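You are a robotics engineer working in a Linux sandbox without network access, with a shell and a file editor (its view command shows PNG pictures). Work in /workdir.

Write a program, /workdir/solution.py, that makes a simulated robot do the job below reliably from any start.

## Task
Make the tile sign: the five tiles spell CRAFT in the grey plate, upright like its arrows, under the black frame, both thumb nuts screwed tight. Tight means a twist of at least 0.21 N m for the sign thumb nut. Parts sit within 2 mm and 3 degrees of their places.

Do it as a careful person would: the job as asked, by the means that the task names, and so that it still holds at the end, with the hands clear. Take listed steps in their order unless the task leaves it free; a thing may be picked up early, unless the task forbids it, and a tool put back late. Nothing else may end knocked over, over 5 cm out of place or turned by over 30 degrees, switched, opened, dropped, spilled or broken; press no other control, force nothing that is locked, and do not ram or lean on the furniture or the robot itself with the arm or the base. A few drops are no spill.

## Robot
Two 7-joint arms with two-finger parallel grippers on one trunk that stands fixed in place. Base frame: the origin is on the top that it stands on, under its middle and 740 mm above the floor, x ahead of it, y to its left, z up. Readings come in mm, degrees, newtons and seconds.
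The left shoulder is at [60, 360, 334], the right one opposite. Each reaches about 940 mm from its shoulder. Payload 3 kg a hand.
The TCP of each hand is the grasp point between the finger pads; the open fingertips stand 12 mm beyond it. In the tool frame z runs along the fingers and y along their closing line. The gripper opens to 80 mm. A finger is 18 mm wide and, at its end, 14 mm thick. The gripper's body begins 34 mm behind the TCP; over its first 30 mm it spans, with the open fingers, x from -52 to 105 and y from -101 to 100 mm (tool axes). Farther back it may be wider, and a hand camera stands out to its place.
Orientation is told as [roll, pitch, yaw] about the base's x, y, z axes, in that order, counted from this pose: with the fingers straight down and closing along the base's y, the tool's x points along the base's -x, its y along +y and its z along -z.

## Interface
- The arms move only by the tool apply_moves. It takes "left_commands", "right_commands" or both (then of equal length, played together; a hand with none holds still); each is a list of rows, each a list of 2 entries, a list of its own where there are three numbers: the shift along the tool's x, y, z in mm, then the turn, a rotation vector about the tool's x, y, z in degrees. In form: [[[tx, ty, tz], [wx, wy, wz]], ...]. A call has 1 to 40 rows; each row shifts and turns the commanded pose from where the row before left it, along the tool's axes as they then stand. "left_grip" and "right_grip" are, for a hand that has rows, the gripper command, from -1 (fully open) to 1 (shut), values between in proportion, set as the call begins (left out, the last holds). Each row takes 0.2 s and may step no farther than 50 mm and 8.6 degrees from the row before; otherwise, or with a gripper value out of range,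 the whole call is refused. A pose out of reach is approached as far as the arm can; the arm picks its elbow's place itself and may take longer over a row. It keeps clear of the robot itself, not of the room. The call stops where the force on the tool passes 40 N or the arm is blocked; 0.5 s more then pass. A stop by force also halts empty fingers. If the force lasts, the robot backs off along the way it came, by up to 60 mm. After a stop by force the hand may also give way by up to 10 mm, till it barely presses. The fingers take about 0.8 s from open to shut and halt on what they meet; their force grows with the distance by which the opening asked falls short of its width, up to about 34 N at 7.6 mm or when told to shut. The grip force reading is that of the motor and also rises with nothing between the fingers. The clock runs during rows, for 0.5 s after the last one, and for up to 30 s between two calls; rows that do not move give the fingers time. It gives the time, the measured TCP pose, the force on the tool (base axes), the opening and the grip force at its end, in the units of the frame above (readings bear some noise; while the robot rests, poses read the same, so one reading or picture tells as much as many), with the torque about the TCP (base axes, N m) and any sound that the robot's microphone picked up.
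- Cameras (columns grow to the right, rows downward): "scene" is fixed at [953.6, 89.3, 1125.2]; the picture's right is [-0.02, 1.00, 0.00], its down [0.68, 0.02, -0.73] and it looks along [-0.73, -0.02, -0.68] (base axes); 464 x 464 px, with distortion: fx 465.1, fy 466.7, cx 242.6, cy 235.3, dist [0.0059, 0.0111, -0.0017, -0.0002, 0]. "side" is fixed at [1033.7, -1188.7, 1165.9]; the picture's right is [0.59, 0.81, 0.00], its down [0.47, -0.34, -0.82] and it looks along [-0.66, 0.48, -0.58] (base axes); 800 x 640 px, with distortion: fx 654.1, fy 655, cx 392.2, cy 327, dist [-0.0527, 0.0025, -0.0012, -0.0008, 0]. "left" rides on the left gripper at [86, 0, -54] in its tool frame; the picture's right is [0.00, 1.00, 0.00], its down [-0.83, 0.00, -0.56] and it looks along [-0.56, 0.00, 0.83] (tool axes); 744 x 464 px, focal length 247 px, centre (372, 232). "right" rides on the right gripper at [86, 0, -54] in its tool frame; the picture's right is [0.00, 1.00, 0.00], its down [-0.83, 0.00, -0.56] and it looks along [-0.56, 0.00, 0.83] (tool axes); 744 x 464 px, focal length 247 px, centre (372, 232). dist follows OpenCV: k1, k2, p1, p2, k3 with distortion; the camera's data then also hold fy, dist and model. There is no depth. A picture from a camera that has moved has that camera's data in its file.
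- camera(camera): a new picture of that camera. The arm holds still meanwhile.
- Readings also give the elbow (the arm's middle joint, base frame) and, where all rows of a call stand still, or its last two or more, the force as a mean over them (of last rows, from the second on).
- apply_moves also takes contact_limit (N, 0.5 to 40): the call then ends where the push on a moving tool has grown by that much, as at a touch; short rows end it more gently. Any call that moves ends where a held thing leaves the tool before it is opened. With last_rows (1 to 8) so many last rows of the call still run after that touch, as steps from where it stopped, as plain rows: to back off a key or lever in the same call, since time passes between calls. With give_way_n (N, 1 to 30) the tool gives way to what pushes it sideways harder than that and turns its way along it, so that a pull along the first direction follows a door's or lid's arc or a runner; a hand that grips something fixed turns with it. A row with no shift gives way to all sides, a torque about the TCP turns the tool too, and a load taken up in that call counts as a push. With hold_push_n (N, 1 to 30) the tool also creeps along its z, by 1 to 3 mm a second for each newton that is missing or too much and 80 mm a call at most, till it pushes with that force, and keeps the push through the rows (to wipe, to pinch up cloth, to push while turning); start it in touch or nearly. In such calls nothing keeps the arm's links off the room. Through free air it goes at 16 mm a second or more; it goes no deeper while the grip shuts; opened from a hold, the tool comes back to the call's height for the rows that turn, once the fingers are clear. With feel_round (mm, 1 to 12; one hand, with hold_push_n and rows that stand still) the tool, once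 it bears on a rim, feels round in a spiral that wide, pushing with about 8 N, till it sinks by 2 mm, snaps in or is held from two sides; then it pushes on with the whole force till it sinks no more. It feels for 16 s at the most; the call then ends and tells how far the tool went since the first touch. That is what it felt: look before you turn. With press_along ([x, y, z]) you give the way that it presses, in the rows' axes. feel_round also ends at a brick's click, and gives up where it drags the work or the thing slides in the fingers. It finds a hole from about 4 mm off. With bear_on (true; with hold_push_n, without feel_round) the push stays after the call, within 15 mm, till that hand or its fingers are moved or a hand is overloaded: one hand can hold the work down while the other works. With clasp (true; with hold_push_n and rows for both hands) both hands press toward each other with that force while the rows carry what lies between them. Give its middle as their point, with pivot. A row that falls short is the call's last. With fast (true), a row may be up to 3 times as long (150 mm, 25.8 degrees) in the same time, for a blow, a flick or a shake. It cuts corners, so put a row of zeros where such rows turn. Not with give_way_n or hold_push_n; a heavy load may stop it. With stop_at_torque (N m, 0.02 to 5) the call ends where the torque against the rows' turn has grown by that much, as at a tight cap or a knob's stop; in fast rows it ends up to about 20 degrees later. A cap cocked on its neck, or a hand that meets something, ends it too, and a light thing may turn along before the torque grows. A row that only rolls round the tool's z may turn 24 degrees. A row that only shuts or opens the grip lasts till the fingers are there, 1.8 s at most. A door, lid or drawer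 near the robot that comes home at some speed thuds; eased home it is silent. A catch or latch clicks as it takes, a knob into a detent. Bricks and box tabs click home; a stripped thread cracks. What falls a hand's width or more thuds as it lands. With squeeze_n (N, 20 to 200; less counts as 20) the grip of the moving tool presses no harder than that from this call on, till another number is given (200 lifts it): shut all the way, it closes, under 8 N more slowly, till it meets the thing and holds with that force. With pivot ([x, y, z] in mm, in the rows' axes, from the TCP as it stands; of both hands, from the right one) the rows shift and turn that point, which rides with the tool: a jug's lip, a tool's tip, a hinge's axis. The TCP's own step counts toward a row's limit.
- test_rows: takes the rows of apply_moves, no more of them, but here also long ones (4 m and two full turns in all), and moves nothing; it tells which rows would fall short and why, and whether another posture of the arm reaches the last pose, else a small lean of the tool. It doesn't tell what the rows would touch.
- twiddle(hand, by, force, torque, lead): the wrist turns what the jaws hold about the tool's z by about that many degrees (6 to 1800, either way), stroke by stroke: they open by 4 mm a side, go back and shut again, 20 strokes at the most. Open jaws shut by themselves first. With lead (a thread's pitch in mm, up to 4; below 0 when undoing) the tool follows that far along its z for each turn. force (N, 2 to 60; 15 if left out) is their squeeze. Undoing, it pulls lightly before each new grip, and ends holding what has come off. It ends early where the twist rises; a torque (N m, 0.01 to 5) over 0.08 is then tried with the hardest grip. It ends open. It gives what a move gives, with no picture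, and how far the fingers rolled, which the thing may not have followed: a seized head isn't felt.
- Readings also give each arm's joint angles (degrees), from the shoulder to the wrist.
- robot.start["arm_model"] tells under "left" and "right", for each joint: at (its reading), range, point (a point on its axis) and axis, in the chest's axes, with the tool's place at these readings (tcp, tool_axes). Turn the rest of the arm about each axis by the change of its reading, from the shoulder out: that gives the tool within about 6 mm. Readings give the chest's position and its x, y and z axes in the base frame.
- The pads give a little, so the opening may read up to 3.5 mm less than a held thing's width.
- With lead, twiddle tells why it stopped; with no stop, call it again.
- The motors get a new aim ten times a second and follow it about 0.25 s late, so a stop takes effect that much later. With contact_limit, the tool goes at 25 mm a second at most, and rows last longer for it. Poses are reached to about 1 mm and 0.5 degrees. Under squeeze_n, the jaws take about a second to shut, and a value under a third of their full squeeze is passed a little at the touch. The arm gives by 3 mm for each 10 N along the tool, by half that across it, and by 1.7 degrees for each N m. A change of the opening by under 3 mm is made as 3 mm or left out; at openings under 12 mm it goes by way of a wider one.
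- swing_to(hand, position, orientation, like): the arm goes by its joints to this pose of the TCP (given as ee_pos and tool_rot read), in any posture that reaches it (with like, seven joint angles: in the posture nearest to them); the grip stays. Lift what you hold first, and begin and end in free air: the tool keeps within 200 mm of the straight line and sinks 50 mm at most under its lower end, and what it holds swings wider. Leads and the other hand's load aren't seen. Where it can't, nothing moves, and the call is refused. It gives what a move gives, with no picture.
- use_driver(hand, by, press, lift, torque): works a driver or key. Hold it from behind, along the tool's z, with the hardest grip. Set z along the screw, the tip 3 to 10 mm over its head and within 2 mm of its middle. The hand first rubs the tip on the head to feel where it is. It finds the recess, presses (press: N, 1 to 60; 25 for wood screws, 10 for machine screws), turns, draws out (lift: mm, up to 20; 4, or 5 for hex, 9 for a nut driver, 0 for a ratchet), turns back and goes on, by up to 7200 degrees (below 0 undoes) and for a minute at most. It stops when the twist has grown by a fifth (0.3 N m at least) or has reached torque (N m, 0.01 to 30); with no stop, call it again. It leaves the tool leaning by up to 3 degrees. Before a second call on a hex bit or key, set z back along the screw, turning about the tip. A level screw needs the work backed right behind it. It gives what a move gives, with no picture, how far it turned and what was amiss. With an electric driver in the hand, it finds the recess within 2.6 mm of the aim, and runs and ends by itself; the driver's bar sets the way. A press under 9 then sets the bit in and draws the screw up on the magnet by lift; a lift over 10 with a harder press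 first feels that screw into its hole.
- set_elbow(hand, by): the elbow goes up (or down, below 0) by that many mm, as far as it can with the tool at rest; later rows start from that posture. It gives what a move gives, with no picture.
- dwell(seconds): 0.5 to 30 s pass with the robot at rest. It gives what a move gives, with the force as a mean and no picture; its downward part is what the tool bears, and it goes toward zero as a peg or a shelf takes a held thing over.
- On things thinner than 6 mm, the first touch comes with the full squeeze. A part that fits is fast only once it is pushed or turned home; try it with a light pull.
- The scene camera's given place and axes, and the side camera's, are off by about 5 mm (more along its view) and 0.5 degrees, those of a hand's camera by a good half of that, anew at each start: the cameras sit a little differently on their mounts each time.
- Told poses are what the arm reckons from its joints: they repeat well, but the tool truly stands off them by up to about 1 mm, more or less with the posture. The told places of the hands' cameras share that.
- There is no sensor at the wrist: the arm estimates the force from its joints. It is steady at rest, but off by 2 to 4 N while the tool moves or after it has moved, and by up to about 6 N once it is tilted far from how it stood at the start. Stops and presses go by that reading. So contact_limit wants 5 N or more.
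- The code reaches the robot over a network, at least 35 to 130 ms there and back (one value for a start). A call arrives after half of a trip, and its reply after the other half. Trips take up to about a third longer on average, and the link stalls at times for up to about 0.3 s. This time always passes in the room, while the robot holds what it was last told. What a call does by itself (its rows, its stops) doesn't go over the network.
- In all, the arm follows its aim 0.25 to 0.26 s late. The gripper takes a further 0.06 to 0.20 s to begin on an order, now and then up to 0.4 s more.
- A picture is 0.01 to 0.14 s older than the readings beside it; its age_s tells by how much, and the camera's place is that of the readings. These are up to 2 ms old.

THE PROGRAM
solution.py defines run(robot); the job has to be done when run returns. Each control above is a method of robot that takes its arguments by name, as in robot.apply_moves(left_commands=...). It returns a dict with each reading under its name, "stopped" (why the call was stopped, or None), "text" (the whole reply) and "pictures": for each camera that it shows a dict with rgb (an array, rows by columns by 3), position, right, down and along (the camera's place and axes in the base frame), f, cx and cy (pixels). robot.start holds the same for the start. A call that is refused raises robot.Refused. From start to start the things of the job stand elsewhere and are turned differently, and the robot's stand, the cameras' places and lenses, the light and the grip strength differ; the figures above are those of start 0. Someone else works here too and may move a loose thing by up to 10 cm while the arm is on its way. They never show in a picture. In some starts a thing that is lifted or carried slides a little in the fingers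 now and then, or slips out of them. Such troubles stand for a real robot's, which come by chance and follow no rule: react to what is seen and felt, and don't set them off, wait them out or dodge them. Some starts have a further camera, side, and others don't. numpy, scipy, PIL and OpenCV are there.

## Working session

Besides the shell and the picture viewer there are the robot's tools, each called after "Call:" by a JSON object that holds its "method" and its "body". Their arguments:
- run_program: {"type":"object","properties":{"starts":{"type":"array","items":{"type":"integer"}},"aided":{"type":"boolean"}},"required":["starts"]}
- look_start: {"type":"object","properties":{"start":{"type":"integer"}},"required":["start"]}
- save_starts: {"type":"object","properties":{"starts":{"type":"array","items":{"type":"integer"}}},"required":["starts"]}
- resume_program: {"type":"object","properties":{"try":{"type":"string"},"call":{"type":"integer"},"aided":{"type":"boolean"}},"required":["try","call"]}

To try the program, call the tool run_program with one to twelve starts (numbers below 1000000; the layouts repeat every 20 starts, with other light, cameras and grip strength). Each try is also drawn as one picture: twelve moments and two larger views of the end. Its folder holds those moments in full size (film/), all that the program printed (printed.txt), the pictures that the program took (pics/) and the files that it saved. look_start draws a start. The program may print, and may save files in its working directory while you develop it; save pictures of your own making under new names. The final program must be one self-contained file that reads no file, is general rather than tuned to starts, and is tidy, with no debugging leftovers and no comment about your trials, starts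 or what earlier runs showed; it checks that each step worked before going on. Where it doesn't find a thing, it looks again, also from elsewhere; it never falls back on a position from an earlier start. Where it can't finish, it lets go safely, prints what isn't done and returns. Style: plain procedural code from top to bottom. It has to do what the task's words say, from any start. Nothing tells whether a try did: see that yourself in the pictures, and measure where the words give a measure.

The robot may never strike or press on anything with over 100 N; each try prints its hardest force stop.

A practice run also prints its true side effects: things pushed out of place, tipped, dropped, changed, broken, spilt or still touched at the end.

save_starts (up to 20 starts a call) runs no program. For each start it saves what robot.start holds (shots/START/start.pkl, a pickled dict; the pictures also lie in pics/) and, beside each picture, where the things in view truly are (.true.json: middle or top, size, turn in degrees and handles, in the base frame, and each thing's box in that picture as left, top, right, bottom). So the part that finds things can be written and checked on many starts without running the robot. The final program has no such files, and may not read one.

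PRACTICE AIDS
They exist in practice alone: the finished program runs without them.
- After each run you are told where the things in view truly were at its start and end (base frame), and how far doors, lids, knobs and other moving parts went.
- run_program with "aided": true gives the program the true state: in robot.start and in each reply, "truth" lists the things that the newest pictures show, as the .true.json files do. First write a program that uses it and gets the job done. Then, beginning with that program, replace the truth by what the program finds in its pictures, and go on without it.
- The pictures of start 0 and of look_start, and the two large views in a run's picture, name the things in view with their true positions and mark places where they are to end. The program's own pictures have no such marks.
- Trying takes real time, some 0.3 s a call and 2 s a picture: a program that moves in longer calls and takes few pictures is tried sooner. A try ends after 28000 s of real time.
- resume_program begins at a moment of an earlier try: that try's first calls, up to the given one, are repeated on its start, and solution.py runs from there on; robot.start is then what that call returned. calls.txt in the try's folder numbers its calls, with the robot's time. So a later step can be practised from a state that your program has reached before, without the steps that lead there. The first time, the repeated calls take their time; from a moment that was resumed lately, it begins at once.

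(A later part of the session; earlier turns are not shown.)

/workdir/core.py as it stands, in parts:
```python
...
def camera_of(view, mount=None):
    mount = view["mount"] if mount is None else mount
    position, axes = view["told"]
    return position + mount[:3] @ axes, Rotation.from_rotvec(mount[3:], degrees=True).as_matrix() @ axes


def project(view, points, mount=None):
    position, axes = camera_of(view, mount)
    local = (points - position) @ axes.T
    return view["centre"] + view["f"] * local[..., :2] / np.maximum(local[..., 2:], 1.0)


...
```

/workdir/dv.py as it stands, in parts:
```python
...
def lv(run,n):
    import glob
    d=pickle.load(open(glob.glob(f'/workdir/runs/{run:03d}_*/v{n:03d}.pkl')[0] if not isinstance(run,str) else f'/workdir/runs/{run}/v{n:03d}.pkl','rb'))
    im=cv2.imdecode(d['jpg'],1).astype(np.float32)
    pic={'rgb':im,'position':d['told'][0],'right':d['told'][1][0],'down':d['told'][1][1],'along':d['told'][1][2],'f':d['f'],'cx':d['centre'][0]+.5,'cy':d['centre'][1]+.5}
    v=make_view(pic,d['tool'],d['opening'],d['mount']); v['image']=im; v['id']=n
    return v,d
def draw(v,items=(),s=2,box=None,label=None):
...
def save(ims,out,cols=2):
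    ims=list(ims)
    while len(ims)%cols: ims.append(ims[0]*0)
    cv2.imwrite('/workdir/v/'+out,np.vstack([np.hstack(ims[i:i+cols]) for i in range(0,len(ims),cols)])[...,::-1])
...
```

```bash
cd /workdir && sed -n 1,420p p4.py
```

```text
# ---------------------------------------------------------------- picking up

def width_of(name):
    return 2 * NUT_RADIUS if name in NUTS else RAIL_WIDTH if name == "frame" else 2 * TILE_HALF


def grasps(name, pose):
    """The ways to hold a thing: the tool's pose in the thing's frame, and whether it can be fitted held so."""
    if name == "frame":
        return [(pointing_down((0, rail, FINGERTIP - depth), yaw), True)
                for rail in (-RAIL_MIDDLE, RAIL_MIDDLE) for yaw in (0, 180) for depth in (10.0, 4.8)]
    if name in HUES:
        depth, yaws = 8.5, range(0, 360, 90)
    elif tilt_of(pose) < 12:
        depth, yaws = 9.0, np.arange(0, 360, 30) - yaw_of(pose)
    else:
        depth, yaws = 7.0, np.degrees(np.arctan2(pose[2, 1], pose[2, 0])) + np.array([0, 180])
    ways = []
    for yaw in yaws:
        grasp = pointing_down((0, 0, 0), yaw)
        tool = pose @ grasp
        lean = np.degrees(np.arctan2(tool[2, 0], -tool[2, 2]))
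        for kept in {float(np.clip(lean, -most / 3, most)) for most in (30, 18)}:
            bent = grasp @ pose_of(axes=turn("y", kept - lean))
            bent = pose_of((0, 0, -depth), bent[:3, :3]) @ pose_of((0, 0, -FINGERTIP))
            ways.append((bent, abs(lean - kept) < 3 and (name in NUTS or yaw % 180 == 0)))
    return ways


def crowding(job, name, tool):
    """How many mm the open hand at this pose lacks to be clear of the other things."""
    inner = width_of(name) / 2
    points = carry(tool, [(x, side * y, FINGERTIP) for x in (-9, 0, 9) for side in (-1, 1)
                          for y in np.linspace(inner + 1, inner + 20, 4)]
                   + [(x, y, -34) for x in np.linspace(-52, 105, 6) for y in np.linspace(-100, 100, 9)])
    lack = max(16 - points[24:, 2].min(), -0.5 - points[:24, 2].min(), 0)
    for neighbour, pose in job["where"].items():
        if neighbour != name and neighbour not in job["held"].values():
            local, extent = carry(np.linalg.inv(pose), points), solid(neighbour).max(0)
            gap = (np.linalg.norm(local[:, :2], axis=1) - extent[0] if neighbour in NUTS
                   else (np.abs(local[:, :2]) - extent[:2]).max(1))
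            lack = max(lack, np.minimum(3 - gap, 1 - local[:, 2]).max())
    return lack


def studs_free(job):
    return [end for end in (-1, 1) if end not in job["screwed"].values()]


def over_stud(job, hand, end):
    """The best tool pose for setting a nut on this stud, and its effort."""
    plate = job["where"]["plate"]
    position = (*stud_tip(job, end)[:2, 3], NUT_VIEW_HEIGHT)
    tools = [pointing_down(position, yaw_of(plate) + spin) for spin in (60, 120, -60, -120)]
    return min(((effort(hand, tool), tool) for tool in tools), key=lambda pair: pair[0])


def place_of(job, name, pose=None):
    """Where a tile or the frame belongs; the frame the way round that is nearer to pose."""
    plate = job["where"]["plate"]
    if name in HUES:
        return plate @ pocket(name)
    return plate @ pose_of((0, 0, TILE_THICK + FRAME_THICK), turn("z", 180 * (pose[:3, 0] @ plate[:3, 0] < 0)))


def effort_to_fit(job, hand, name, pose, grasp):
    if name in NUTS:
        return min(over_stud(job, hand, end)[0] for end in studs_free(job))
    tool = place_of(job, name, pose) @ grasp
    cost = effort(hand, tool)
    if name == "frame" and np.isfinite(cost + effort(hand, pose @ grasp)):
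        cost += 100 * (np.ptp([easiest_posture(hand, end)[1][6] for end in (tool, pose @ grasp)]) > 150)
    return cost


def choose_grasp(job, name):
    """The easiest hand and grasp that the robot can reach, and whether the thing can go straight to its place."""
    pose, options = job["where"][name], []
    for hand in HANDS:
        for grasp, fits in grasps(name, pose):
            tool = pose @ grasp
            onward = effort_to_fit(job, hand, name, pose, grasp) if fits else np.inf
            failures = sum(who == hand and angle_between(tool, old) < 20 and apart(tool, old) < 25
                           for who, old in job["failed"])
            cost = (effort(hand, tool) + min(onward, 14) + 4 * crowding(job, name, tool) + 8 * failures
                    + 0.3 * (hand in job["parked"]) + 0.2 * tilt_between(grasp) + 0.2 * grasp[2, 3])
            if np.isfinite(cost):
                options.append((cost, hand, grasp, onward < 14))
    for _, hand, grasp, direct in sorted(options, key=lambda option: option[0]):
        park(job, other(hand))
        if some_posture_reaches(job, hand, pose @ grasp):
            return hand, grasp, direct
    return None


def tilt_between(grasp):
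    """How far a grasp leans from square to the thing's top."""
    return 180 - tilt_of(grasp)


def near_view(tool):
    """From where the hand takes a close look at what it is to grasp."""
    return shifted(tool, -tool[:3, 2] * max(CARRY_HEIGHT - tool[2, 3], 30) / -tool[2, 2])


def across(hand, pose):
    """From where the hand sees all of the plate or the frame."""
    return min((pointing_down((*pose[:2, 3], SWING_HEIGHT), yaw_of(pose) + spin) for spin in (90, -90)),
               key=lambda tool: effort(hand, tool))


def look_closely(job, hand, name):
    """Finds a thing again from where the hand is, or from nearby. Forgets its place if it is not found."""
    old = job["where"].pop(name)
    for post in viewpoints(hand, job["aim"][hand]):
        if post is job["aim"][hand] or travel(job, hand, post):
            view = look(job, hand)
            for radius in (25, 140):
                pose = spot(job, name, view, old[:3, 3], radius)
                if pose is not None:
                    job["where"][name] = pose
                    return pose
    return None


def matching(name, pose, old):
    """The same pose of a symmetric thing, turned to be like the old one."""
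    spins = np.arange(0, 360, 2) if name in NUTS else (0, 180) if name == "frame" else (0,)
    return min((pose @ pose_of(axes=turn("z", spin)) for spin in spins), key=lambda new: angle_between(new, old))


def holding(job, hand):
    name = job["held"][hand]
    return name is not None and abs(opening(job, hand) - width_of(name)) < 4.5


def let_go(job, hand):
    """Opens the fingers a little and draws the hand back."""
    set_fingers(job, hand, opening(job, hand) + 12)
    job["held"][hand] = None
    follow(job, hand, [near_view(job["aim"][hand])], 20.0)


def pick_up(job, name):
    """One attempt to grasp a thing. Returns the hand and whether it can go straight to its place, or None."""
    choice = choose_grasp(job, name)
    if choice is None:
        del job["where"][name]
        return None
    hand, grasp, direct = choice
    old = job["where"][name]
    job["failed"].append((hand, old @ grasp))
    set_fingers(job, hand, width_of(name) + 13)
    arrived = travel(job, hand, across(hand, old) if name == "frame" else near_view(old @ grasp))
    pose = look_closely(job, hand, name) if arrived else None
    if pose is None:
        return None
    pose = matching(name, pose, old)
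    tool = pose @ grasp
    if apart(pose, old) > 14 or angle_between(pose, old) > 9:
        job["failed"].pop()
        return None
    if not travel(job, hand, near_view(tool)) or not within_reach(job, hand, [tool]):
        return None
    stopped = follow(job, hand, [tool @ pose_of((0, 0, -14))], 15.0)
    stopped = stopped or follow(job, hand, [tool], 4.0, contact_limit=7)
    if stopped and np.linalg.norm(tool_pose(job, hand)[:3, 3] - tool[:3, 3]) > 2.5:
        follow(job, hand, [near_view(tool)], 20.0)
        return None
    set_fingers(job, hand, 0)
    job["held"][hand] = name
    if not holding(job, hand):
        let_go(job, hand)
        return None
    middle = carry(np.linalg.inv(tool_pose(job, hand)), pose[:3, 3])
    middle[1] = np.linalg.inv(grasp)[1, 3]
    job["grasp"][hand] = np.linalg.inv(pose_of(middle, grasp[:3, :3].T))
    job["failed"].pop()
    return hand, direct


def held_pose(job, hand):
    return tool_pose(job, hand) @ np.linalg.inv(job["grasp"][hand])


def see_in_hand(job, hand, view):
    """Measures how a tile or nut lies in the fingers, between which it can only slide and tip."""
    name, expected, axes = job["held"][hand], held_pose(job, hand), view["tool"][:3, :3]
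    edges = edges_of(job, name)

    def fitted(guess, tip):
        return fit(edges, guess, [view], (4, 1, 3, 0.2, tip, 0.2), (6, 4, 2, 1.5, 1.5), axes=axes)

    pose, _, share, count = fitted(expected, 5)
    least = 12 if name in NUTS else 22
    if share < 0.85 or count < least:
        turns = [axes @ turn("y", pitch) @ axes.T @ expected[:3, :3] for pitch in range(-45, 46, 6)]
        fits = [fitted(guess, 5) for guess in sightings(view, edges, turns, expected[:3, 3], 30, 1.0, 4)]
        pose, _, share, count = max(fits + [(pose, None, share, count)], key=lambda result: result[2])
    if share < 0.7 or count < least:
        return False
    if name in NUTS and angle_between(pose, expected) < 5:
        pose = fitted(pose_of(pose[:3, 3], expected[:3, :3]), 0.2)[0]
    job["grasp"][hand] = np.linalg.inv(pose) @ view["tool"]
    return True


# ---------------------------------------------------------------- putting down

def free_spot(job, hand, room):
    """A place on the bare table that both arms reach and that has this much room round it."""
    steps = np.arange(-TABLE_RADIUS, TABLE_RADIUS + 1, TABLE_CELL)
    points = TABLE_MIDDLE + np.stack(np.broadcast_arrays(steps[None], steps[:, None], 0.0), -1)
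    bare = (job["bare"] > 0).astype(np.uint8)
    for name, pose in job["where"].items():
        if name not in job["held"].values():
            cells = (carry(pose, solid(name))[:, :2] - points[0, 0, :2]) / TABLE_CELL
            cv2.fillConvexPoly(bare, cv2.convexHull(np.round(cells).astype(np.int32)), 0)
    clearance = cv2.distanceTransform(cv2.medianBlur(bare, 3), cv2.DIST_L2, 5) * TABLE_CELL
    reach = [np.linalg.norm(points[..., :2] - SHOULDER[side][:2], axis=2) for side in HANDS]
    cost = (20 * np.maximum(room - clearance, 0) + 0.3 * np.linalg.norm(points - job["aim"][hand][:3, 3], axis=2)
            + sum(10 * np.maximum(350 - far, 0) + 2 * np.maximum(far - 700, 0) for far in reach))
    return points.reshape(-1, 3)[np.argmin(cost)]


def set_down(job, hand):
    """Lays what the hand holds on a free part of the table, or else back where it came from."""
    name, grasp = job["held"][hand], job["grasp"][hand]
    height = NUT_HEIGHT if name in NUTS else FRAME_THICK if name == "frame" else TILE_THICK
    position = free_spot(job, hand, 70) + (0, 0, height)
    lean = np.clip(np.degrees(np.arctan2(grasp[2, 0], -grasp[2, 2])), -8, 25)
    tools = []
    for spin in range(0, 360, 30):
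        axes = turn("z", heading(job["aim"][hand]) + spin) @ DOWN @ turn("y", lean)
        tools.append(pose_of(position - axes @ np.linalg.inv(grasp)[:3, 3], axes))
    tools.sort(key=lambda tool: effort(hand, tool) + angle_between(tool, job["aim"][hand]) / 100)
    for tool in ([] if name == "frame" else tools[:3]) + [job["where"][name] @ grasp]:
        if not holding(job, hand) or travel(job, hand, lifted(tool)):
            break
    if holding(job, hand) and apart(job["aim"][hand], tool) < 3:
        follow(job, hand, [shifted(tool, (0, 0, 16))], 15.0)
    for _ in range(3):
        before = tool_pose(job, hand)[2, 3]
        if not holding(job, hand) or sink(job, hand, tool[2, 3] - 3) < 5 or before - tool_pose(job, hand)[2, 3] < 1.5:
            break
    job["where"][name] = held_pose(job, hand)
    let_go(job, hand)


def see_plate(job, view):
    """Updates the plate's pose from a view, and tells whether it was seen. Its pockets look alike from nearby,
    so a plate that has been moved is only sought from high up."""
    old = job["where"]["plate"]
    pose, share = refine(job, "plate", old, [view])
    if share < (0.55 if apart(pose, old) < 2 else 0.75):
        pose = spot(job, "plate", view, old[:3, 3], 150) if view["tool"][2, 3] > SWING_HEIGHT else None
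    if pose is not None:
        job["where"]["plate"] = levelled(pose)
    return pose is not None


def seated(job, name, pose):
    place, play = place_of(job, name, pose), 3.0 if name == "frame" else 1.8
    return apart(pose, place) < play and angle_between(pose, place) < 2.8 and abs(pose[2, 3] - place[2, 3]) < 2.2


def sight_load(job, hand, tool):
    """Carries a tile or nut to this pose and looks at it and at the plate. Tells whether it is held well enough."""
    name, load_seen, plate_seen = job["held"][hand], False, False
    for post in viewpoints(hand, tool):
        if not travel(job, hand, post) or not holding(job, hand):
            return False
        view = look(job, hand)
        load_seen = see_in_hand(job, hand, view) or load_seen
        plate_seen = plate_seen or see_plate(job, hiding(view, carry(held_pose(job, hand), solid(name))))
        if load_seen and plate_seen:
            grasp = job["grasp"][hand]
            return (tilt_between(grasp) < 9 and abs(grasp[0, 3]) < 6 and 0 < grasp[2, 3] < 9
                    and (post is tool or travel(job, hand, tool) and holding(job, hand)))
    return False


def lay_tile(job, hand):
    """Carries the held tile over its pocket, lines it up by eye and sets it in. Tells whether it came so far."""
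    letter = job["held"][hand]
    for _ in range(4):
        planned = place_of(job, letter) @ job["grasp"][hand]
        if not sight_load(job, hand, at_height(planned, CARRY_HEIGHT)):
            return False
        goal = place_of(job, letter) @ job["grasp"][hand]
        if apart(goal, planned) > 10:
            continue
        line_up(job, hand, shifted(goal, (0, 0, 12)))
        if sink(job, hand, goal[2, 3] - 0.5, 7) < 4.5 and holding(job, hand):
            job["where"][letter] = held_pose(job, hand)
            let_go(job, hand)
            return True
    return False


def check_tile(job, hand, letter):
    """Tells whether the tile lies in its pocket."""
    for post in viewpoints(hand, job["aim"][hand]):
        if post is job["aim"][hand] or travel(job, hand, post):
            view = look(job, hand)
            pose = spot(job, letter, view, job["where"][letter][:3, 3], 20)
            if pose is not None:
                job["where"][letter] = pose
                if see_plate(job, hiding(view, carry(pose, solid(letter)))):
                    return seated(job, letter, pose)
    return False


def watch_plate(job, hand, holder):
    """Posts an open hand beyond the plate's end, clear of the holder's place, and has it look along the plate."""
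    plate = job["where"]["plate"]
    outward = plate[:3, 0] * np.sign(plate[1, 0]) * SIDE[hand]
    distance = 215 if holder[:3, 0] @ outward < 0 else 265
    set_fingers(job, hand, 80)
    for height in (90, 135, 180):
        posts = [pointing_down(plate[:3, 3] + distance * outward + side * plate[:3, 1] + (0, 0, height),
                               np.degrees(np.arctan2(-outward[1], -outward[0]))) for side in (0, -30, 30, -60, 60, -90, 90)]
        posts = sorted(posts, key=lambda post: effort(hand, post) + apart(post, posts[0]) / 20)
        if any(travel(job, hand, post) for post in posts[:3]) and see_plate(
                job, hiding(look(job, hand), carry(held_pose(job, other(hand)), solid("frame")))):
            return True
    return False


def see_frame_in_hand(job, hand):
    """Has the other hand measure how the frame lies in this one's fingers."""
    tool = tool_pose(job, hand)
    view = hiding(look(job, other(hand)), carry(tool, [(x, y, z) for x, y in rectangle(30, 104) for z in (-32, -120)]))
    view = hiding(view, carry(tool, [(x, y, z) for x, y in rectangle(12, 32) for z in (13, -34)]))
    expected, edges = held_pose(job, hand), frame_edges_end_on()
    fits = [fit(edges, expected @ pose_of((slide, 0, -drop), turn("y", tip)), [view], (2, 1, 0.3, 0.1, 1, 0.5),
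                (4, 2.5, 1.5, 1.5), axes=expected[:3, :3])
            for slide in (0, -3, 3) for drop in (0, 3, 6) for tip in (0, -1.5, 1.5, -3, 3)]
    pose, _, share, count = max(fits, key=lambda result: result[2] - 0.02 * angle_between(result[0], expected)
                                - 0.015 * np.linalg.norm(result[0][:3, 3] - expected[:3, 3]))
    if share < 0.5 or count < 12:
        return False
    job["grasp"][hand] = np.linalg.inv(pose) @ tool
    return True


def beside_plate(job, hand):
    """Where the hand can hold the frame level without hiding the plate."""
    plate, frame = job["where"]["plate"], levelled(held_pose(job, hand))
    tool = at_height(frame @ job["grasp"][hand], CARRY_HEIGHT)
    offset = (frame[:3, 3] - plate[:3, 3]) @ plate[:3, 1]
    return tool if abs(offset) > 110 else min((shifted(tool, (to - offset) * plate[:3, 1]) for to in (-135, 135)),
                                              key=lambda pose: effort(hand, pose))


def lay_frame(job, hand):
    """Threads the held frame on both studs while the other hand watches. Tells whether it came so far."""
    aside, clear = beside_plate(job, hand), STUD_TOP - PLATE_TOP - TILE_THICK

    def goal():
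        return place_of(job, "frame", held_pose(job, hand)) @ job["grasp"][hand]

    for along in (0, 0, 1.0, -1.0, 0, 1.8, -1.8):
        if not travel(job, hand, aside) or not holding(job, hand):
            return False
        if not watch_plate(job, other(hand), goal()):
            return False
        if not travel(job, hand, at_height(goal(), CARRY_HEIGHT)) or not holding(job, hand):
            return False
        for height, leeway in ((7, 0.5), (2.5, 0.13)):
            if not see_frame_in_hand(job, hand):
                return False
            line_up(job, hand, shifted(goal(), along * job["where"]["plate"][:3, 0] + (0, 0, clear + height)), leeway)
        if sink(job, hand, goal()[2, 3] + clear - 6) > 2.5 or not see_frame_in_hand(job, hand):
            continue
        if tilt_of(held_pose(job, hand)) > 0.9:
            continue
        sink(job, hand, max(goal()[2, 3] - 0.3, PLATE_TOP + TILE_THICK + FINGERTIP + 0.5), 8)
        job["where"]["frame"] = held_pose(job, hand)
        let_go(job, hand)
        return True
    return False


def check_frame(job, hand, name):
    """Tells whether the frame lies flat on the tiles with the word in the middle of its window."""
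    park(job, other(hand))
    word = plate_models([*WORD, name])[0]
    for post in viewpoints(hand, across(hand, job["where"]["plate"])):
        if travel(job, hand, post):
            view = look(job, hand)
            pose = spot(job, name, view, job["where"][name][:3, 3], 25)
            plate, _, share, count = fit(word, job["where"]["plate"], [view], (6, 6, 0.3, 0, 0, 3), (7, 4, 2, 1.5, 1.5))
            if pose is not None:
                job["where"][name] = pose
                if share > 0.55 and count > 24:
                    job["where"]["plate"] = plate
                    return seated(job, name, pose)
    return False


# ---------------------------------------------------------------- the nuts

PROBES = [(0, 0), (1.2, 0), (-1.2, 0), (0.6, 1), (-0.6, -1), (-0.6, 1), (0.6, -1), (1.8, 1), (-1.8, -1), (-1.8, 1),
          (1.8, -1), (0, 2), (0, -2)]
NUT_SEATED = PLATE_TOP + TILE_THICK + FRAME_THICK + NUT_HEIGHT
NUT_VIEW_HEIGHT, NUT_OPENING, STROKE, LEAD = 78.0, 41.0, 240.0, 1.0
TIGHT, SQUEEZE = 0.21, 26.0


def stud_tip(job, end):
    return job["where"]["plate"] @ pose_of((end * STUD_AT, 0, STUD_TOP - PLATE_TOP))


def set_nut(job, hand):
    """Carries the held nut over a free stud, feels it onto the stud and lets go. Tells whether it came so far."""
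    name = job["held"][hand]
    end = min(studs_free(job), key=lambda end: over_stud(job, hand, end)[0])
```

```bash
cd /workdir && sed -n 421,900p p4.py
```

```text
    for _ in range(4):
        planned = over_stud(job, hand, end)[1]
        if not sight_load(job, hand, planned):
            return False
        goal = pose_of(stud_tip(job, end)[:3, 3] + (0, 0, NUT_HEIGHT), levelled(held_pose(job, hand))[:3, :3])
        goal = goal @ job["grasp"][hand]
        if apart(goal, planned) > 10:
            continue
        for x, y in PROBES:
            line_up(job, hand, goal @ pose_of((x, y, -3.5)))
            short = sink(job, hand, goal[2, 3] - 9, 9)
            if not holding(job, hand):
                return False
            if short < 5.5:
                job["where"][name] = held_pose(job, hand)
                let_go(job, hand)
                return True
    return False


def mid_stroke(hand, nut):
    """The tool over a nut with the arm's last joint in the middle of its range."""
    bearing = np.degrees(np.arctan2(*(nut[1::-1, 3] - SHOULDER[hand][1::-1])))
    return pointing_down((*nut[:2, 3], NUT_VIEW_HEIGHT), bearing + SIDE[hand] * (JOINT_LOW[6] + JOINT_HIGH[6]) / 2)


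def turning_hand(job, name):
    """The hand that has the most room to turn this nut."""
    nut = job["where"][name]
    return min(HANDS, key=lambda hand: effort(hand, mid_stroke(hand, nut)) + 0.3 * (hand in job["parked"])
               + max(430 - from_shoulder(hand, nut), 0) / 20)


def roll(job, hand, width, by, step=24.0, descent=0.0, **options):
    """Sets the fingers, then turns the tool about its own axis, clockwise above 0. Returns why it stopped, or None."""
    count = int(abs(by) / step) + 1
    rows = [STILL, [[0.0, 0.0, descent], [0.0, 0.0, 0.0]]] + [[[0.0, 0.0, 0.0], [0.0, 0.0, by / count]]] * count
    stopped = act(job, "apply_moves", **{hand + "_commands": rows, hand + "_grip": 1 - width / 40}, **options)["stopped"]
    goal = job["aim"][hand] @ pose_of((0, 0, descent), turn("z", by))
    job["aim"][hand] = tool_pose(job, hand) if stopped else goal
    return stopped


def roll_to(job, hand, middle, angle):
    """Turns the open hand to this angle, clockwise from the middle of its stroke."""
    return roll(job, hand, NUT_OPENING, angle - ((heading(middle) - heading(job["aim"][hand]) + 180) % 360 - 180))


def above_nut(job, hand, name):
    return apart(job["aim"][hand], job["where"][name]) < 12 and abs(job["aim"][hand][2, 3] - NUT_VIEW_HEIGHT) < 5


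def see_on_stud(job, hand, name):
    """Places a nut on a stud by looking at it from two sides. Tells whether it is there."""
    nut, views = levelled(job["where"][name]), []
    middle = mid_stroke(hand, nut)
    park(job, other(hand))
    if not above_nut(job, hand, name) and not travel(job, hand, middle):
        return False
    for angle in (75, -75):
        roll_to(job, hand, middle, angle)
        views.append(look(job, hand))
    starts = [guess for rise in (0, 3, 6) for view in views
              for guess in sightings(view, nut_edges(), [np.eye(3)], (*nut[:2, 3], NUT_SEATED + rise), 20, 0.7, 1)]
    fits = [fit(nut_edges(), start, views, (4, 4, 4, 0, 0, 0), (7, 4, 2, 1.5, 1.5)) for start in [nut] + starts]
    share, pose = max(((share * (-2.5 < pose[2, 3] - NUT_SEATED < 9), pose) for pose, _, share, _ in fits),
                      key=lambda pair: pair[0])
    if share > 0.5:
        job["where"][name] = pose
        any(see_plate(job, hiding(view, carry(pose, solid(name)))) for view in views)
    return share > 0.5


def check_nut(job, _, name):
    """Tells whether the nut is on a stud, and notes on which."""
    hand = turning_hand(job, name)
    end = min(studs_free(job), key=lambda end: apart(job["where"][name], stud_tip(job, end)))
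    if see_on_stud(job, hand, name) and apart(job["where"][name], stud_tip(job, end)) < 6:
        job["screwed"][name] = end
    else:
        look_closely(job, hand, name)
    return name in job["screwed"]


def twist_borne(job, hand):
    """Turns the nut a little further and lets go. Returns the twist that the tool sheds as it does."""
    roll(job, hand, 0, 7.5, 4.0)
    loaded = job["now"][hand + "_moment"][2]
    set_fingers(job, hand, NUT_OPENING)
    return loaded - job["now"][hand + "_moment"][2]


def screw_down(job, hand, middle):
    """Runs the nut between the fingers down, stroke by stroke, in a grip that slips before the plate would turn
    along. Squeezes harder only if that is not enough. Tells whether the nut bears the twist asked for."""
    lowest = NUT_SEATED + 2
    strokes = int(np.ceil((job["aim"][hand][2, 3] - lowest) / LEAD * 360 / STROKE)) + 1
    for spare in range(1 - strokes, 5):
        descent = float(np.clip(job["aim"][hand][2, 3] - lowest, 0, LEAD * STROKE / 360))
        if (roll_to(job, hand, middle, -STROKE / 2)
                or roll(job, hand, 0, STROKE, descent=descent, squeeze_n=SQUEEZE + 3 * max(spare, 0))
                or abs(opening(job, hand) - 2 * NUT_RADIUS) > 4.5):
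            return False
        if spare >= 0 and not roll_to(job, hand, middle, 0) and any(
                twist_borne(job, hand) > 1.15 * TIGHT for _ in range(6)):
            return True
    return False


def tighten(job, name):
    """Screws down a nut that is on its stud. Tells whether it is tight and sits on the frame."""
    hand = turning_hand(job, name)
    seen = above_nut(job, hand, name)
    for _ in range(3):
        if not seen and not see_on_stud(job, hand, name):
            continue
        nut = job["where"][name]
        grip = pointing_down((*nut[:2, 3], max(nut[2, 3], NUT_SEATED) + 2), heading(job["aim"][hand]))
        line_up(job, hand, shifted(grip, (0, 0, 13)))
        tight = sink(job, hand, grip[2, 3]) < 2 and screw_down(job, hand, mid_stroke(hand, nut))
        set_fingers(job, hand, NUT_OPENING, squeeze_n=200)
        follow(job, hand, [at_height(job["aim"][hand], NUT_VIEW_HEIGHT)], 20.0)
        seen = see_on_stud(job, hand, name)
        if tight and seen and job["where"][name][2, 3] < NUT_SEATED + 2:
            return True
    return False


# ---------------------------------------------------------------- the job

def bring(job, name, fit_in, check):
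    """Brings a thing to its place, finding it anew whenever it has been moved or has slipped."""
    for _ in range(14):
        if name not in job["where"] and not survey(job, [name]):
            return False
        picked = pick_up(job, name)
        if picked is None:
            continue
        hand, direct = picked
        if direct and fit_in(job, hand):
            if check(job, hand, name):
                return True
        elif holding(job, hand):
            set_down(job, hand)
        else:
            job["where"][name] = at_height(levelled(held_pose(job, hand)), 20)
            let_go(job, hand)
            look_closely(job, hand, name)
    return False


def begin(robot):
    job = {"robot": robot, "now": robot.start, "where": {}, "done": [], "screwed": {}, "failed": [], "parked": set(),
           "surveys": itertools.count(),
           "held": dict.fromkeys(HANDS), "grasp": {}, "mount": {hand: np.zeros(6) for hand in HANDS},
           "bare": np.zeros((int(2 * TABLE_RADIUS / TABLE_CELL) + 1,) * 2, int)}
    job["aim"] = {hand: tool_pose(job, hand) for hand in HANDS}
    return job


def get_ready(job):
    """Finds the parts and calibrates both hand cameras on the plate."""
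    survey(job, ["plate", "frame", *WORD, *NUTS])
    for hand in HANDS:
        if not any(("plate" in job["where"] and not again or survey(job, ["plate"])) and calibrate(job, hand)
                   for again in range(3)):
            return False
    return True


def assemble(job):
    for name in [*WORD, "frame", *NUTS]:
        if name in job["done"]:
            continue
        if name in NUTS:
            done = bring(job, name, set_nut, check_nut) and tighten(job, name)
        elif name == "frame":
            done = bring(job, name, lay_frame, check_frame)
        else:
            done = bring(job, name, lay_tile, check_tile)
        if not done:
            return
        job["done"].append(name)


def run(robot):
    job = begin(robot)
    try:
        if get_ready(job):
            assemble(job)
    except robot.Refused as refusal:
        print("A call was refused:", refusal)
    for hand in HANDS:
        if holding(job, hand):
            set_down(job, hand)
    for hand in HANDS:
        park(job, hand)
    left = [name for name in [*WORD, "frame", *NUTS] if name not in job["done"]]
    print("Not done: " + ", ".join(left) if left else "The sign is made.")
```

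```bash
cd /workdir && cat dbg.py && cat res.py && cat lq && cat dv.py && cat t33.py && ls runs | tail -12 && ls runs/030_start18 runs/030_start18/pics | head -80
```

```text
# ---- debug wrapper
import pickle as _pk, time as _time
np.set_printoptions(suppress=True, linewidth=200, precision=2)
_D = {'depth': 0, 'n': 0, 'calls': 0, 'job': None}
def _f(x):
    if isinstance(x, np.ndarray) and x.shape == (4, 4):
        if x[2, 2] < 0: return 'T[%.1f %.1f %.1f|%.1f t%.1f]' % (*x[:3, 3], heading(x), 180 - tilt_of(x))
        return 'P[%.1f %.1f %.1f|%.1f t%.1f]' % (*x[:3, 3], yaw_of(x), tilt_of(x))
    if isinstance(x, np.ndarray): return str(x) if x.size < 9 else 'arr'
    if isinstance(x, dict): return 'v%d' % x.get('id', -1) if 'image' in x else ''
    if isinstance(x, (list, tuple)): return '(' + ' '.join(_f(y) for y in x) + ')'
    if isinstance(x, float): return '%.2f' % x
    return '' if callable(x) else str(x)[:70]
def _trace(name, enter=False, extra=None):
    fn = globals().get(name)
    if fn is None: return
    def w(*a, **k):
        if enter: print(' ' * _D['depth'] + '>' + name, ' '.join(_f(x) for x in a))
        _D['depth'] += 1
        try: r = fn(*a, **k)
        finally: _D['depth'] -= 1
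        print(' ' * _D['depth'] + name, '' if enter else ' '.join(_f(x) for x in a), '=', _f(r), extra(*a) if extra else '')
        return r
    globals()[name] = w
def _tn(r): return [(x['centre'][2], x['yaw']) for x in r.get('truth') or [] if 'nut' in x['name'] and x['centre'][2] > 28]
_act = act
def act(job, control, **k):
    _D['job'] = job; _D['calls'] += 1
    try: r = _act(job, control, **k)
    except job['robot'].Refused as e:
        print(' ' * _D['depth'] + '#%d REFUSED' % _D['calls'], control, e); raise
    if control == 'test_rows':
        if 'fall short' in r['text'] and 'another posture' not in r['text'] or 'fall short' in r['text'] and len(list(k.values())[0]) > 1: print(' ' * _D['depth'] + '#%d test' % _D['calls'], r['text'][:170])
    elif control != 'camera':
        h = k.get('hand') or ('left' if 'left_commands' in k else 'right')
        snd = [l for l in r['text'].split('\n') if 'sound' in l or 'heard' in l or 'micro' in l]
        print(' ' * _D['depth'] + '#%d %.0fs %s %s' % (_D['calls'], r['clock'], h[0], control[:5]), _f(tool_pose(job, h)), 'w%.1f' % opening(job, h), 'q', np.round(r[h + '_joint angles']).astype(int), 'E', np.round(r[h + '_elbow']).astype(int), 'F', r[h + '_ft_force'], 'M%.2f' % r[h + '_moment'][2], 'G%.0f' % r[h + '_gripper_force'], _tn(r) if 'stop_at_torque' in k or k.get(h + '_grip') == 1 else '', ('STOP ' + r['stopped'][:110]) if r['stopped'] else '', *snd)
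        if control == 'twiddle': print('   TW', k, r[h + '_moment'], [l for l in r['text'].split('\n') if not l.startswith(('left_', 'right_', 'chest', 'clock'))])
    return r
_look = look
def look(job, hand):
    v = _look(job, hand); v['id'] = _D['calls']
    tr = job['now'].get('truth')
    _pk.dump(dict({k: x for k, x in v.items() if k not in ('image', 'free')}, hand=hand, opening=opening(job, hand), job={k: x for k, x in job.items() if k not in ('robot', 'now', 'bare', 'surveys')}, n=_D['calls'], jpg=cv2.imencode('.png', np.round(v['image']).astype(np.uint8))[1], truth=tr), open('v%03d.pkl' % _D['calls'], 'wb'))
    return v
for _n in ('bring', 'pick_up', 'survey', 'set_down', 'lay_tile', 'lay_frame', 'set_nut', 'tighten', 'screw_down', 'turn_over'): _trace(_n, True)
for _n in ('spot', 'choose_grasp', 'check_tile', 'check_frame', 'check_nut', 'twist_borne', 'see_on_stud', 'sink', 'line_up', 'sight_load'): _trace(_n)
_trace('calibrate', True, lambda job, hand: (job['mount'][hand], _f(job['where'].get('plate'))))
_trace('see_frame_in_hand', False, lambda job, hand: _f(job['grasp'][hand]) + _f(held_pose(job, hand)) + str([(x['centre'], x['yaw'], x['tilt']) for x in job['now'].get('truth') or [] if x['name'] in ('sign frame', 'sign plate')]))
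_trace('see_in_hand', False, lambda job, hand, v: _f(job['grasp'][hand]))
_trace('see_plate', False, lambda job, *a: _f(job['where'].get('plate')))
_fit = fit
def fit(*a, **k):
    import sys
    r = _fit(*a, **k); who = sys._getframe(1).f_code.co_name
    if who not in ('refine', '<listcomp>'): print(' ' * _D['depth'] + 'fit', who, _f(a[2]), _f(r[0]), '%.2f' % r[2], r[3])
    return r
_run = run
def run(robot):
    t = _time.time()
    try: _run(robot)
    finally:
        job = _D['job']
        if job: _pk.dump({k: x for k, x in job.items() if k not in ('robot', 'now', 'surveys')}, open('job.pkl', 'wb'))
        print(' ' * 3000)
        print('END', job and job['done'], job and job['screwed'], _D['calls'], 'calls', int(_time.time() - t), 's')
# usage: res.py RUN (end | viewcall) [code]  -> builds a solution.py that resumes
import sys,pickle,glob,base64,zlib,subprocess
run=glob.glob('/workdir/runs/%03d_*'%int(sys.argv[1]))[0] if sys.argv[1].isdigit() else '/workdir/runs/'+sys.argv[1]
end=pickle.load(open(run+'/job.pkl','rb'))
job=end if sys.argv[2]=='end' else dict(pickle.load(open(run+'/v%03d.pkl'%int(sys.argv[2]),'rb'))['job'],bare=end['bare'])
code=sys.argv[3] if len(sys.argv)>3 else 'work(job)'
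blob=base64.b64encode(zlib.compress(pickle.dumps(job))).decode()
open('/workdir/x_res.py','w').write(f'''

def run(robot):
    import pickle,base64,zlib
    job=begin(robot) if 'left_ee_pos' in robot.start else begin(type('R',(),dict(start=robot.dwell(seconds=0.5))))
    job['robot']=robot
    job.update(pickle.loads(zlib.decompress(base64.b64decode("{blob}"))))
'''+''.join('    '+l+'\n' for l in code.split('\n')))
subprocess.run(['/workdir/mk.sh','x_res.py'])
#!/bin/bash
# quiet log: no plain moves
/workdir/lg $1 ${2:-190} | grep -v '^ *#[0-9]* [0-9]*s . \(apply\|swing\).*G[0-9]* *\(\[.*\]\)* *$' | grep -v '^ *fit \|line_up\|^ *>\(lay\|pick\|set_nut\)'
import pickle,cv2,numpy as np,sys,os
exec(open('/workdir/core.py').read())
np.set_printoptions(suppress=True,precision=2,linewidth=200)
def lv(run,n):
    import glob
    d=pickle.load(open(glob.glob(f'/workdir/runs/{run:03d}_*/v{n:03d}.pkl')[0] if not isinstance(run,str) else f'/workdir/runs/{run}/v{n:03d}.pkl','rb'))
    im=cv2.imdecode(d['jpg'],1).astype(np.float32)
    pic={'rgb':im,'position':d['told'][0],'right':d['told'][1][0],'down':d['told'][1][1],'along':d['told'][1][2],'f':d['f'],'cx':d['centre'][0]+.5,'cy':d['centre'][1]+.5}
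    v=make_view(pic,d['tool'],d['opening'],d['mount']); v['image']=im; v['id']=n
    return v,d
def draw(v,items=(),s=2,box=None,label=None):
    im=np.clip(v['image'],0,255).astype(np.uint8)
    x0,y0,x1,y1=box or (0,0,im.shape[1],im.shape[0])
    im=cv2.resize(im[y0:y1,x0:x1],None,fx=s,fy=s,interpolation=cv2.INTER_CUBIC)
    for edges,pose in items:
        rows,hits,normals,found,sure,off=find_edges(v,edges,pose,3)
        px=project(v,carry(pose,rows[:,:3]))
        for p,f,su,o in zip(px,found,sure,off):
            c=(0,255,0) if f and abs(o)<0.9 else (255,0,0)
            if not su: c=(0,120,255) if c[0]==0 else (255,160,0)
            cv2.circle(im,tuple(int(round(t)) for t in ((p-(x0,y0)+.5)*s-.5)),1,c,-1)
    cv2.putText(im,label or 'v%d'%v['id'],(4,16),0,0.6,(255,255,0),2)
    return im
def save(ims,out,cols=2):
    ims=list(ims)
    while len(ims)%cols: ims.append(ims[0]*0)
    cv2.imwrite('/workdir/v/'+out,np.vstack([np.hstack(ims[i:i+cols]) for i in range(0,len(ims),cols)])[...,::-1])
def P(x):
    if x is None: return None
    return '[%.1f %.1f %.1f|%.1f t%.1f]' % (*x[:3, 3], yaw_of(x), tilt_of(x))
from dv import *
from kin import layout
N={'red':'C','yellow':'R','green':'A','blue':'F','purple':'T'}
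def world(s):
    W={};k=0
    for t in layout(s):
        if 'board' in t['name']: continue
        c=np.array(t['centre'],float); n=t['name']
        if 'tile' in n: W[N[n.split()[0]]]=pose_of(c+(0,0,5),turn('z',t['yaw']))
        elif 'nut' in n: W[NUTS[k]]=pose_of(c+(0,0,7.5)); k+=1
        elif 'frame' in n: W['frame']=pose_of(c+(0,0,3),turn('z',t['yaw']))
        else: W['plate']=pose_of((*c[:2],11),turn('z',t['yaw']))
    return W
if __name__=='__main__':
  park=lambda *a:None; some_posture_reaches=lambda *a:True
  import dv; dv.park=park; dv.some_posture_reaches=some_posture_reaches
  for s in range(20):
    job={'where':world(s),'failed':[],'parked':set(),'held':dict.fromkeys(HANDS),'screwed':{},'done':[]}; o=[]
    for n in [*WORD,'frame',*NUTS]:
        r=choose_grasp(job,n)
        if r is None: o.append(n+':NONE'); continue
        h,g,d=r; tool=job['where'][n]@g; c,q=easiest_posture(h,near_view(tool)); up=clear_above(h,tool,q)
        o.append('%s:%s%s%s %.1f+%.1f%s'%(n[:3],h[0],'F' if folded(q) else '','' if d else '!',effort(h,tool),min(effort_to_fit(job,h,n,job['where'][n],g),99),' >%.0f'%apart(up,tool) if apart(up,tool)>1 else ''))
        if n in HUES or n=='frame': job['where'][n]=place_of(job,n,job['where'][n])
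        else: job['screwed'][n]=min(studs_free(job),key=lambda e:over_stud(job,h,e)[0]); del job['where'][n]
    print(s,' | '.join(o))
029_start19
029_start2
029_start7
029_start9
030_start1
030_start12
030_start15
030_start18
030_start3
030_start5
030_start6
030_start8
runs/030_start18:
calls.txt
film
film.png
job.pkl
pics
printed.txt
solution.py
v002.pkl
v004.pkl
v007.pkl
v009.pkl
v011.pkl
v013.pkl
v016.pkl
v018.pkl
v020.pkl
v022.pkl
v028.pkl
v037.pkl
v040.pkl
v050.pkl
v057.pkl
v066.pkl
v069.pkl
v077.pkl
v084.pkl
v093.pkl
v096.pkl
v106.pkl
v113.pkl
v128.pkl
v131.pkl
v139.pkl
v147.pkl
v156.pkl
v162.pkl
v168.pkl
v182.pkl
v185.pkl
v188.pkl
v200.pkl
v208.pkl
v214.pkl
v217.pkl
v220.pkl
v223.pkl
v226.pkl
v229.pkl
v232.pkl
v238.pkl
v241.pkl
v244.pkl
v247.pkl
v250.pkl
v256.pkl
v259.pkl
v262.pkl
v268.pkl
v274.pkl
v277.pkl
v280.pkl
v282.pkl
v284.pkl
v290.pkl
v296.pkl
v298.pkl
v301.pkl
v304.pkl
v307.pkl
v310.pkl
v313.pkl
v316.pkl
v319.pkl
v325.pkl
v328.pkl
v331.pkl
v334.pkl
v337.pkl
v340.pkl
```

```bash
cd /workdir && ./lq 030_start18 | tail -50
```

```text
  spot  first nut v370 (390 -120 22) 300 = None 
  spot  first nut v373 (390 330 22) 300 = P[236.7 331.5 19.8|-2.6 t50.3] 
 survey  = True 
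   #375 test right hand would fall short: row 1 (row 1: the arm would meet the robot's body; short by 73.0 mm and 8.0 degrees; no clear posture reaches the last pose from here)
   #376 test right hand would fall short: row 1 (row 1: the arm would meet the other arm; short by 178.0 mm and 16.0 degrees; no clear posture reaches the last pose from here)
   #377 test right hand would fall short: row 1 (row 1: the arm would meet the other arm; short by 166.0 mm and 15.0 degrees; no clear posture reaches the last pose from here; it does
  choose_grasp  first nut = None 
 pick_up  = None 
 >survey  (first nut)
  spot  first nut v379 (390 330 22) 300 = None 
  spot  first nut v381 (390 -330 22) 300 = None 
  spot  first nut v384 (390 0 22) 300 = None 
  spot  first nut v387 (390 0 22) 300 = None 
  spot  first nut v390 (390 380 22) 300 = None 
  spot  first nut v392 (390 -380 22) 300 = None 
  spot  first nut v394 (390 300 22) 300 = None 
  spot  first nut v396 (390 -300 22) 300 = None 
  spot  first nut v399 (390 30 22) 300 = P[262.9 -12.2 22.0|-0.0 t4.3] 
 survey  = True 
  choose_grasp  first nut = (right T[0.0 0.0 3.0|30.0 t0.0] True) 
  spot  first nut v406 [262.92 -12.22  21.97] 25 = None 
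  spot  first nut v406 [262.92 -12.22  21.97] 140 = None 
  spot  first nut v409 [262.92 -12.22  21.97] 25 = None 
  spot  first nut v409 [262.92 -12.22  21.97] 140 = None 
  spot  first nut v412 [262.92 -12.22  21.97] 25 = None 
  spot  first nut v412 [262.92 -12.22  21.97] 140 = None 
 pick_up  = None 
 >survey  (first nut)
  spot  first nut v415 (390 0 22) 300 = None 
  spot  first nut v418 (390 0 22) 300 = None 
  spot  first nut v421 (390 380 22) 300 = None 
  spot  first nut v423 (390 -380 22) 300 = None 
  spot  first nut v425 (390 300 22) 300 = P[239.0 330.2 20.5|-1.5 t46.9] 
 survey  = True 
   #427 test right hand would fall short: row 1 (row 1: the arm would meet the robot's body; short by 51.0 mm and 7.0 degrees; no clear posture reaches the last pose from here; it doe
   #428 test right hand would fall short: row 1 (row 1: the arm would meet the robot's body; short by 54.0 mm and 5.0 degrees; no clear posture reaches the last pose from here; it doe
   #429 test right hand would fall short: row 1 (row 1: the arm would meet the robot's body; short by 50.0 mm and 5.0 degrees; no clear posture reaches the last pose from here; it doe
  choose_grasp  first nut = None 
 pick_up  = None 
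 >survey  (first nut)
  spot  first nut v431 (390 380 22) 300 = P[236.0 331.2 18.2|-3.2 t45.9] 
 survey  = True 
   #433 test right hand would fall short: row 1 (row 1: the arm would meet the robot's body; short by 50.0 mm and 7.0 degrees; no clear posture reaches the last pose from here)
   #434 test right hand would fall short: row 1 (row 1: the arm would meet the robot's body; short by 56.0 mm and 6.0 degrees; no clear posture reaches the last pose from here)
   #435 test right hand would fall short: row 1 (row 1: the arm would meet the robot's body; short by 51.0 mm and 5.0 degrees; no clear posture reaches the last pose from here; it doe
  choose_grasp  first nut = None 
 pick_up  = None 
bring  = False 
Not done: first nut, second nut
END ['C', 'R', 'A', 'F', 'T', 'frame'] {} 436 calls 676 s
```

```bash
cd /workdir && cat > t60.py <<'E'
from dv import *
ims=[]
for n in (373,431,425):
    v,d=lv('030_start18',n)
    c=project(v,np.array([236,328,15.]))
    x,y=int(c[0]),int(c[1]); x=np.clip(x,60,684); y=np.clip(y,50,414)
    ims.append(draw(v,(),6,(x-60,y-50,x+60,y+50)))
    print(d['tool'][:3,3],camera_of(v)[0])
save(ims,'a.png',3)
for t in d['truth']: print(t['name'],t['centre'],t.get('size'),t.get('yaw'),t.get('tilt'))
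E
python3 t60.py; cat kin.py | head -30
```

```text
[420.3 329.9 279.9] [420.04 414.43 334.91]
[380.2 380.1 199.6] [460.67 352.33 254.62]
[460.2 299.9 299.8] [545.03 301.25 354.91]
sign plate [264.0, -57.0, 19.0] [352.0, 85.0, 38.0] -89.0 0
purple letter tile [266.0, -173.0, 16.0] [54.0, 54.0, 10.0] -89.0 0
green letter tile [264.0, -57.0, 16.0] [54.0, 54.0, 10.0] -89.0 0
yellow letter tile [263.0, 1.0, 16.0] [54.0, 54.0, 10.0] -89.0 0
red letter tile [262.0, 59.0, 16.0] [54.0, 54.0, 10.0] -89.0 0
blue letter tile [264.0, -114.0, 16.0] [54.0, 54.0, 10.0] -89.0 0
sign frame [264.0, -58.0, 24.0] [352.0, 85.0, 6.0] -89.0 0
sign thumb nut [235.0, 326.0, 13.0] [30.0, 30.0, 15.0] 44.0 48
sign thumb nut [252.0, -332.0, 16.0] [30.0, 30.0, 15.0] 128.0 0
right tile board [311.0, -396.0, 8.0] [180.0, 180.0, 15.0] -110.0 0
left tile board [316.0, 243.0, 8.0] [180.0, 180.0, 15.0] -80.0 0
frame rest board [415.0, -73.0, 10.0] [270.0, 100.0, 20.0] -100.0 0
import numpy as np, pickle, json
from scipy.spatial.transform import Rotation as Rot
DOWN=np.diag([-1.,1,-1])
LO=np.array([-164,-99,-164,6,-164,-33,-209.]); HI=np.array([164,99,164,174,164,179,119.])
SH={'left':np.array([60,360,334.]),'right':np.array([60,-360,334.])}
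def rz(a):
    a=np.radians(a); c,s,o=np.cos(a),np.sin(a),np.zeros_like(a)
    return np.stack([np.stack([c,-s,o],-1),np.stack([s,c,o],-1),np.stack([o,o,o+1],-1)],-2)
def ry(a):
    a=np.radians(a); c,s,o=np.cos(a),np.sin(a),np.zeros_like(a)
    return np.stack([np.stack([c,o,s],-1),np.stack([o,o+1,o],-1),np.stack([-s,o,c],-1)],-2)
def sg(h): return np.array([-1,1,-1,1,-1,1,-1.]) if h=='left' else np.ones(7)
def fk(h,q):
    q=np.asarray(q,float)*sg(h)
    R3=rz(q[...,0])@ry(q[...,1])@rz(q[...,2]); E=SH[h]+R3@[82.5,0,316]
    R4=R3@ry(q[...,3]); W=E+R4@[-82.5,0,384]; R6=R4@rz(q[...,4])@ry(q[...,5])
    return E,W,W+R6@[-88,0,207],R6@rz(q[...,6])
def ik(h,p,R,step=1.):
    q7=np.arange(LO[6],HI[6],step)*sg(h)[6]
    R6=R@rz(-q7); u=(p-SH[h])@R6-[-88,0,207]
    a=np.hypot(82.5,316); b=np.hypot(82.5,384); off=np.degrees(np.arctan2(82.5,316)+np.arctan2(82.5,384))
    with np.errstate(invalid='ignore'):
        q4=np.degrees(np.arccos(((u**2).sum(1)-a*a-b*b)/(2*a*b)))+off
        v=ry(-q4)@[82.5,0,316]+[-82.5,0,384]
        half=np.degrees(np.arccos(v[:,2]/np.hypot(u[:,0],u[:,2])))
    out=[]
    for s in (1,-1):
        q6=np.degrees(np.arctan2(-u[:,0],u[:,2]))+s*half
        u5=np.einsum('nij,nj->ni',ry(q6),u)
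        q5=np.degrees(np.arctan2(0*v[:,0],v[:,0])-np.arctan2(u5[:,1],u5[:,0]))
```

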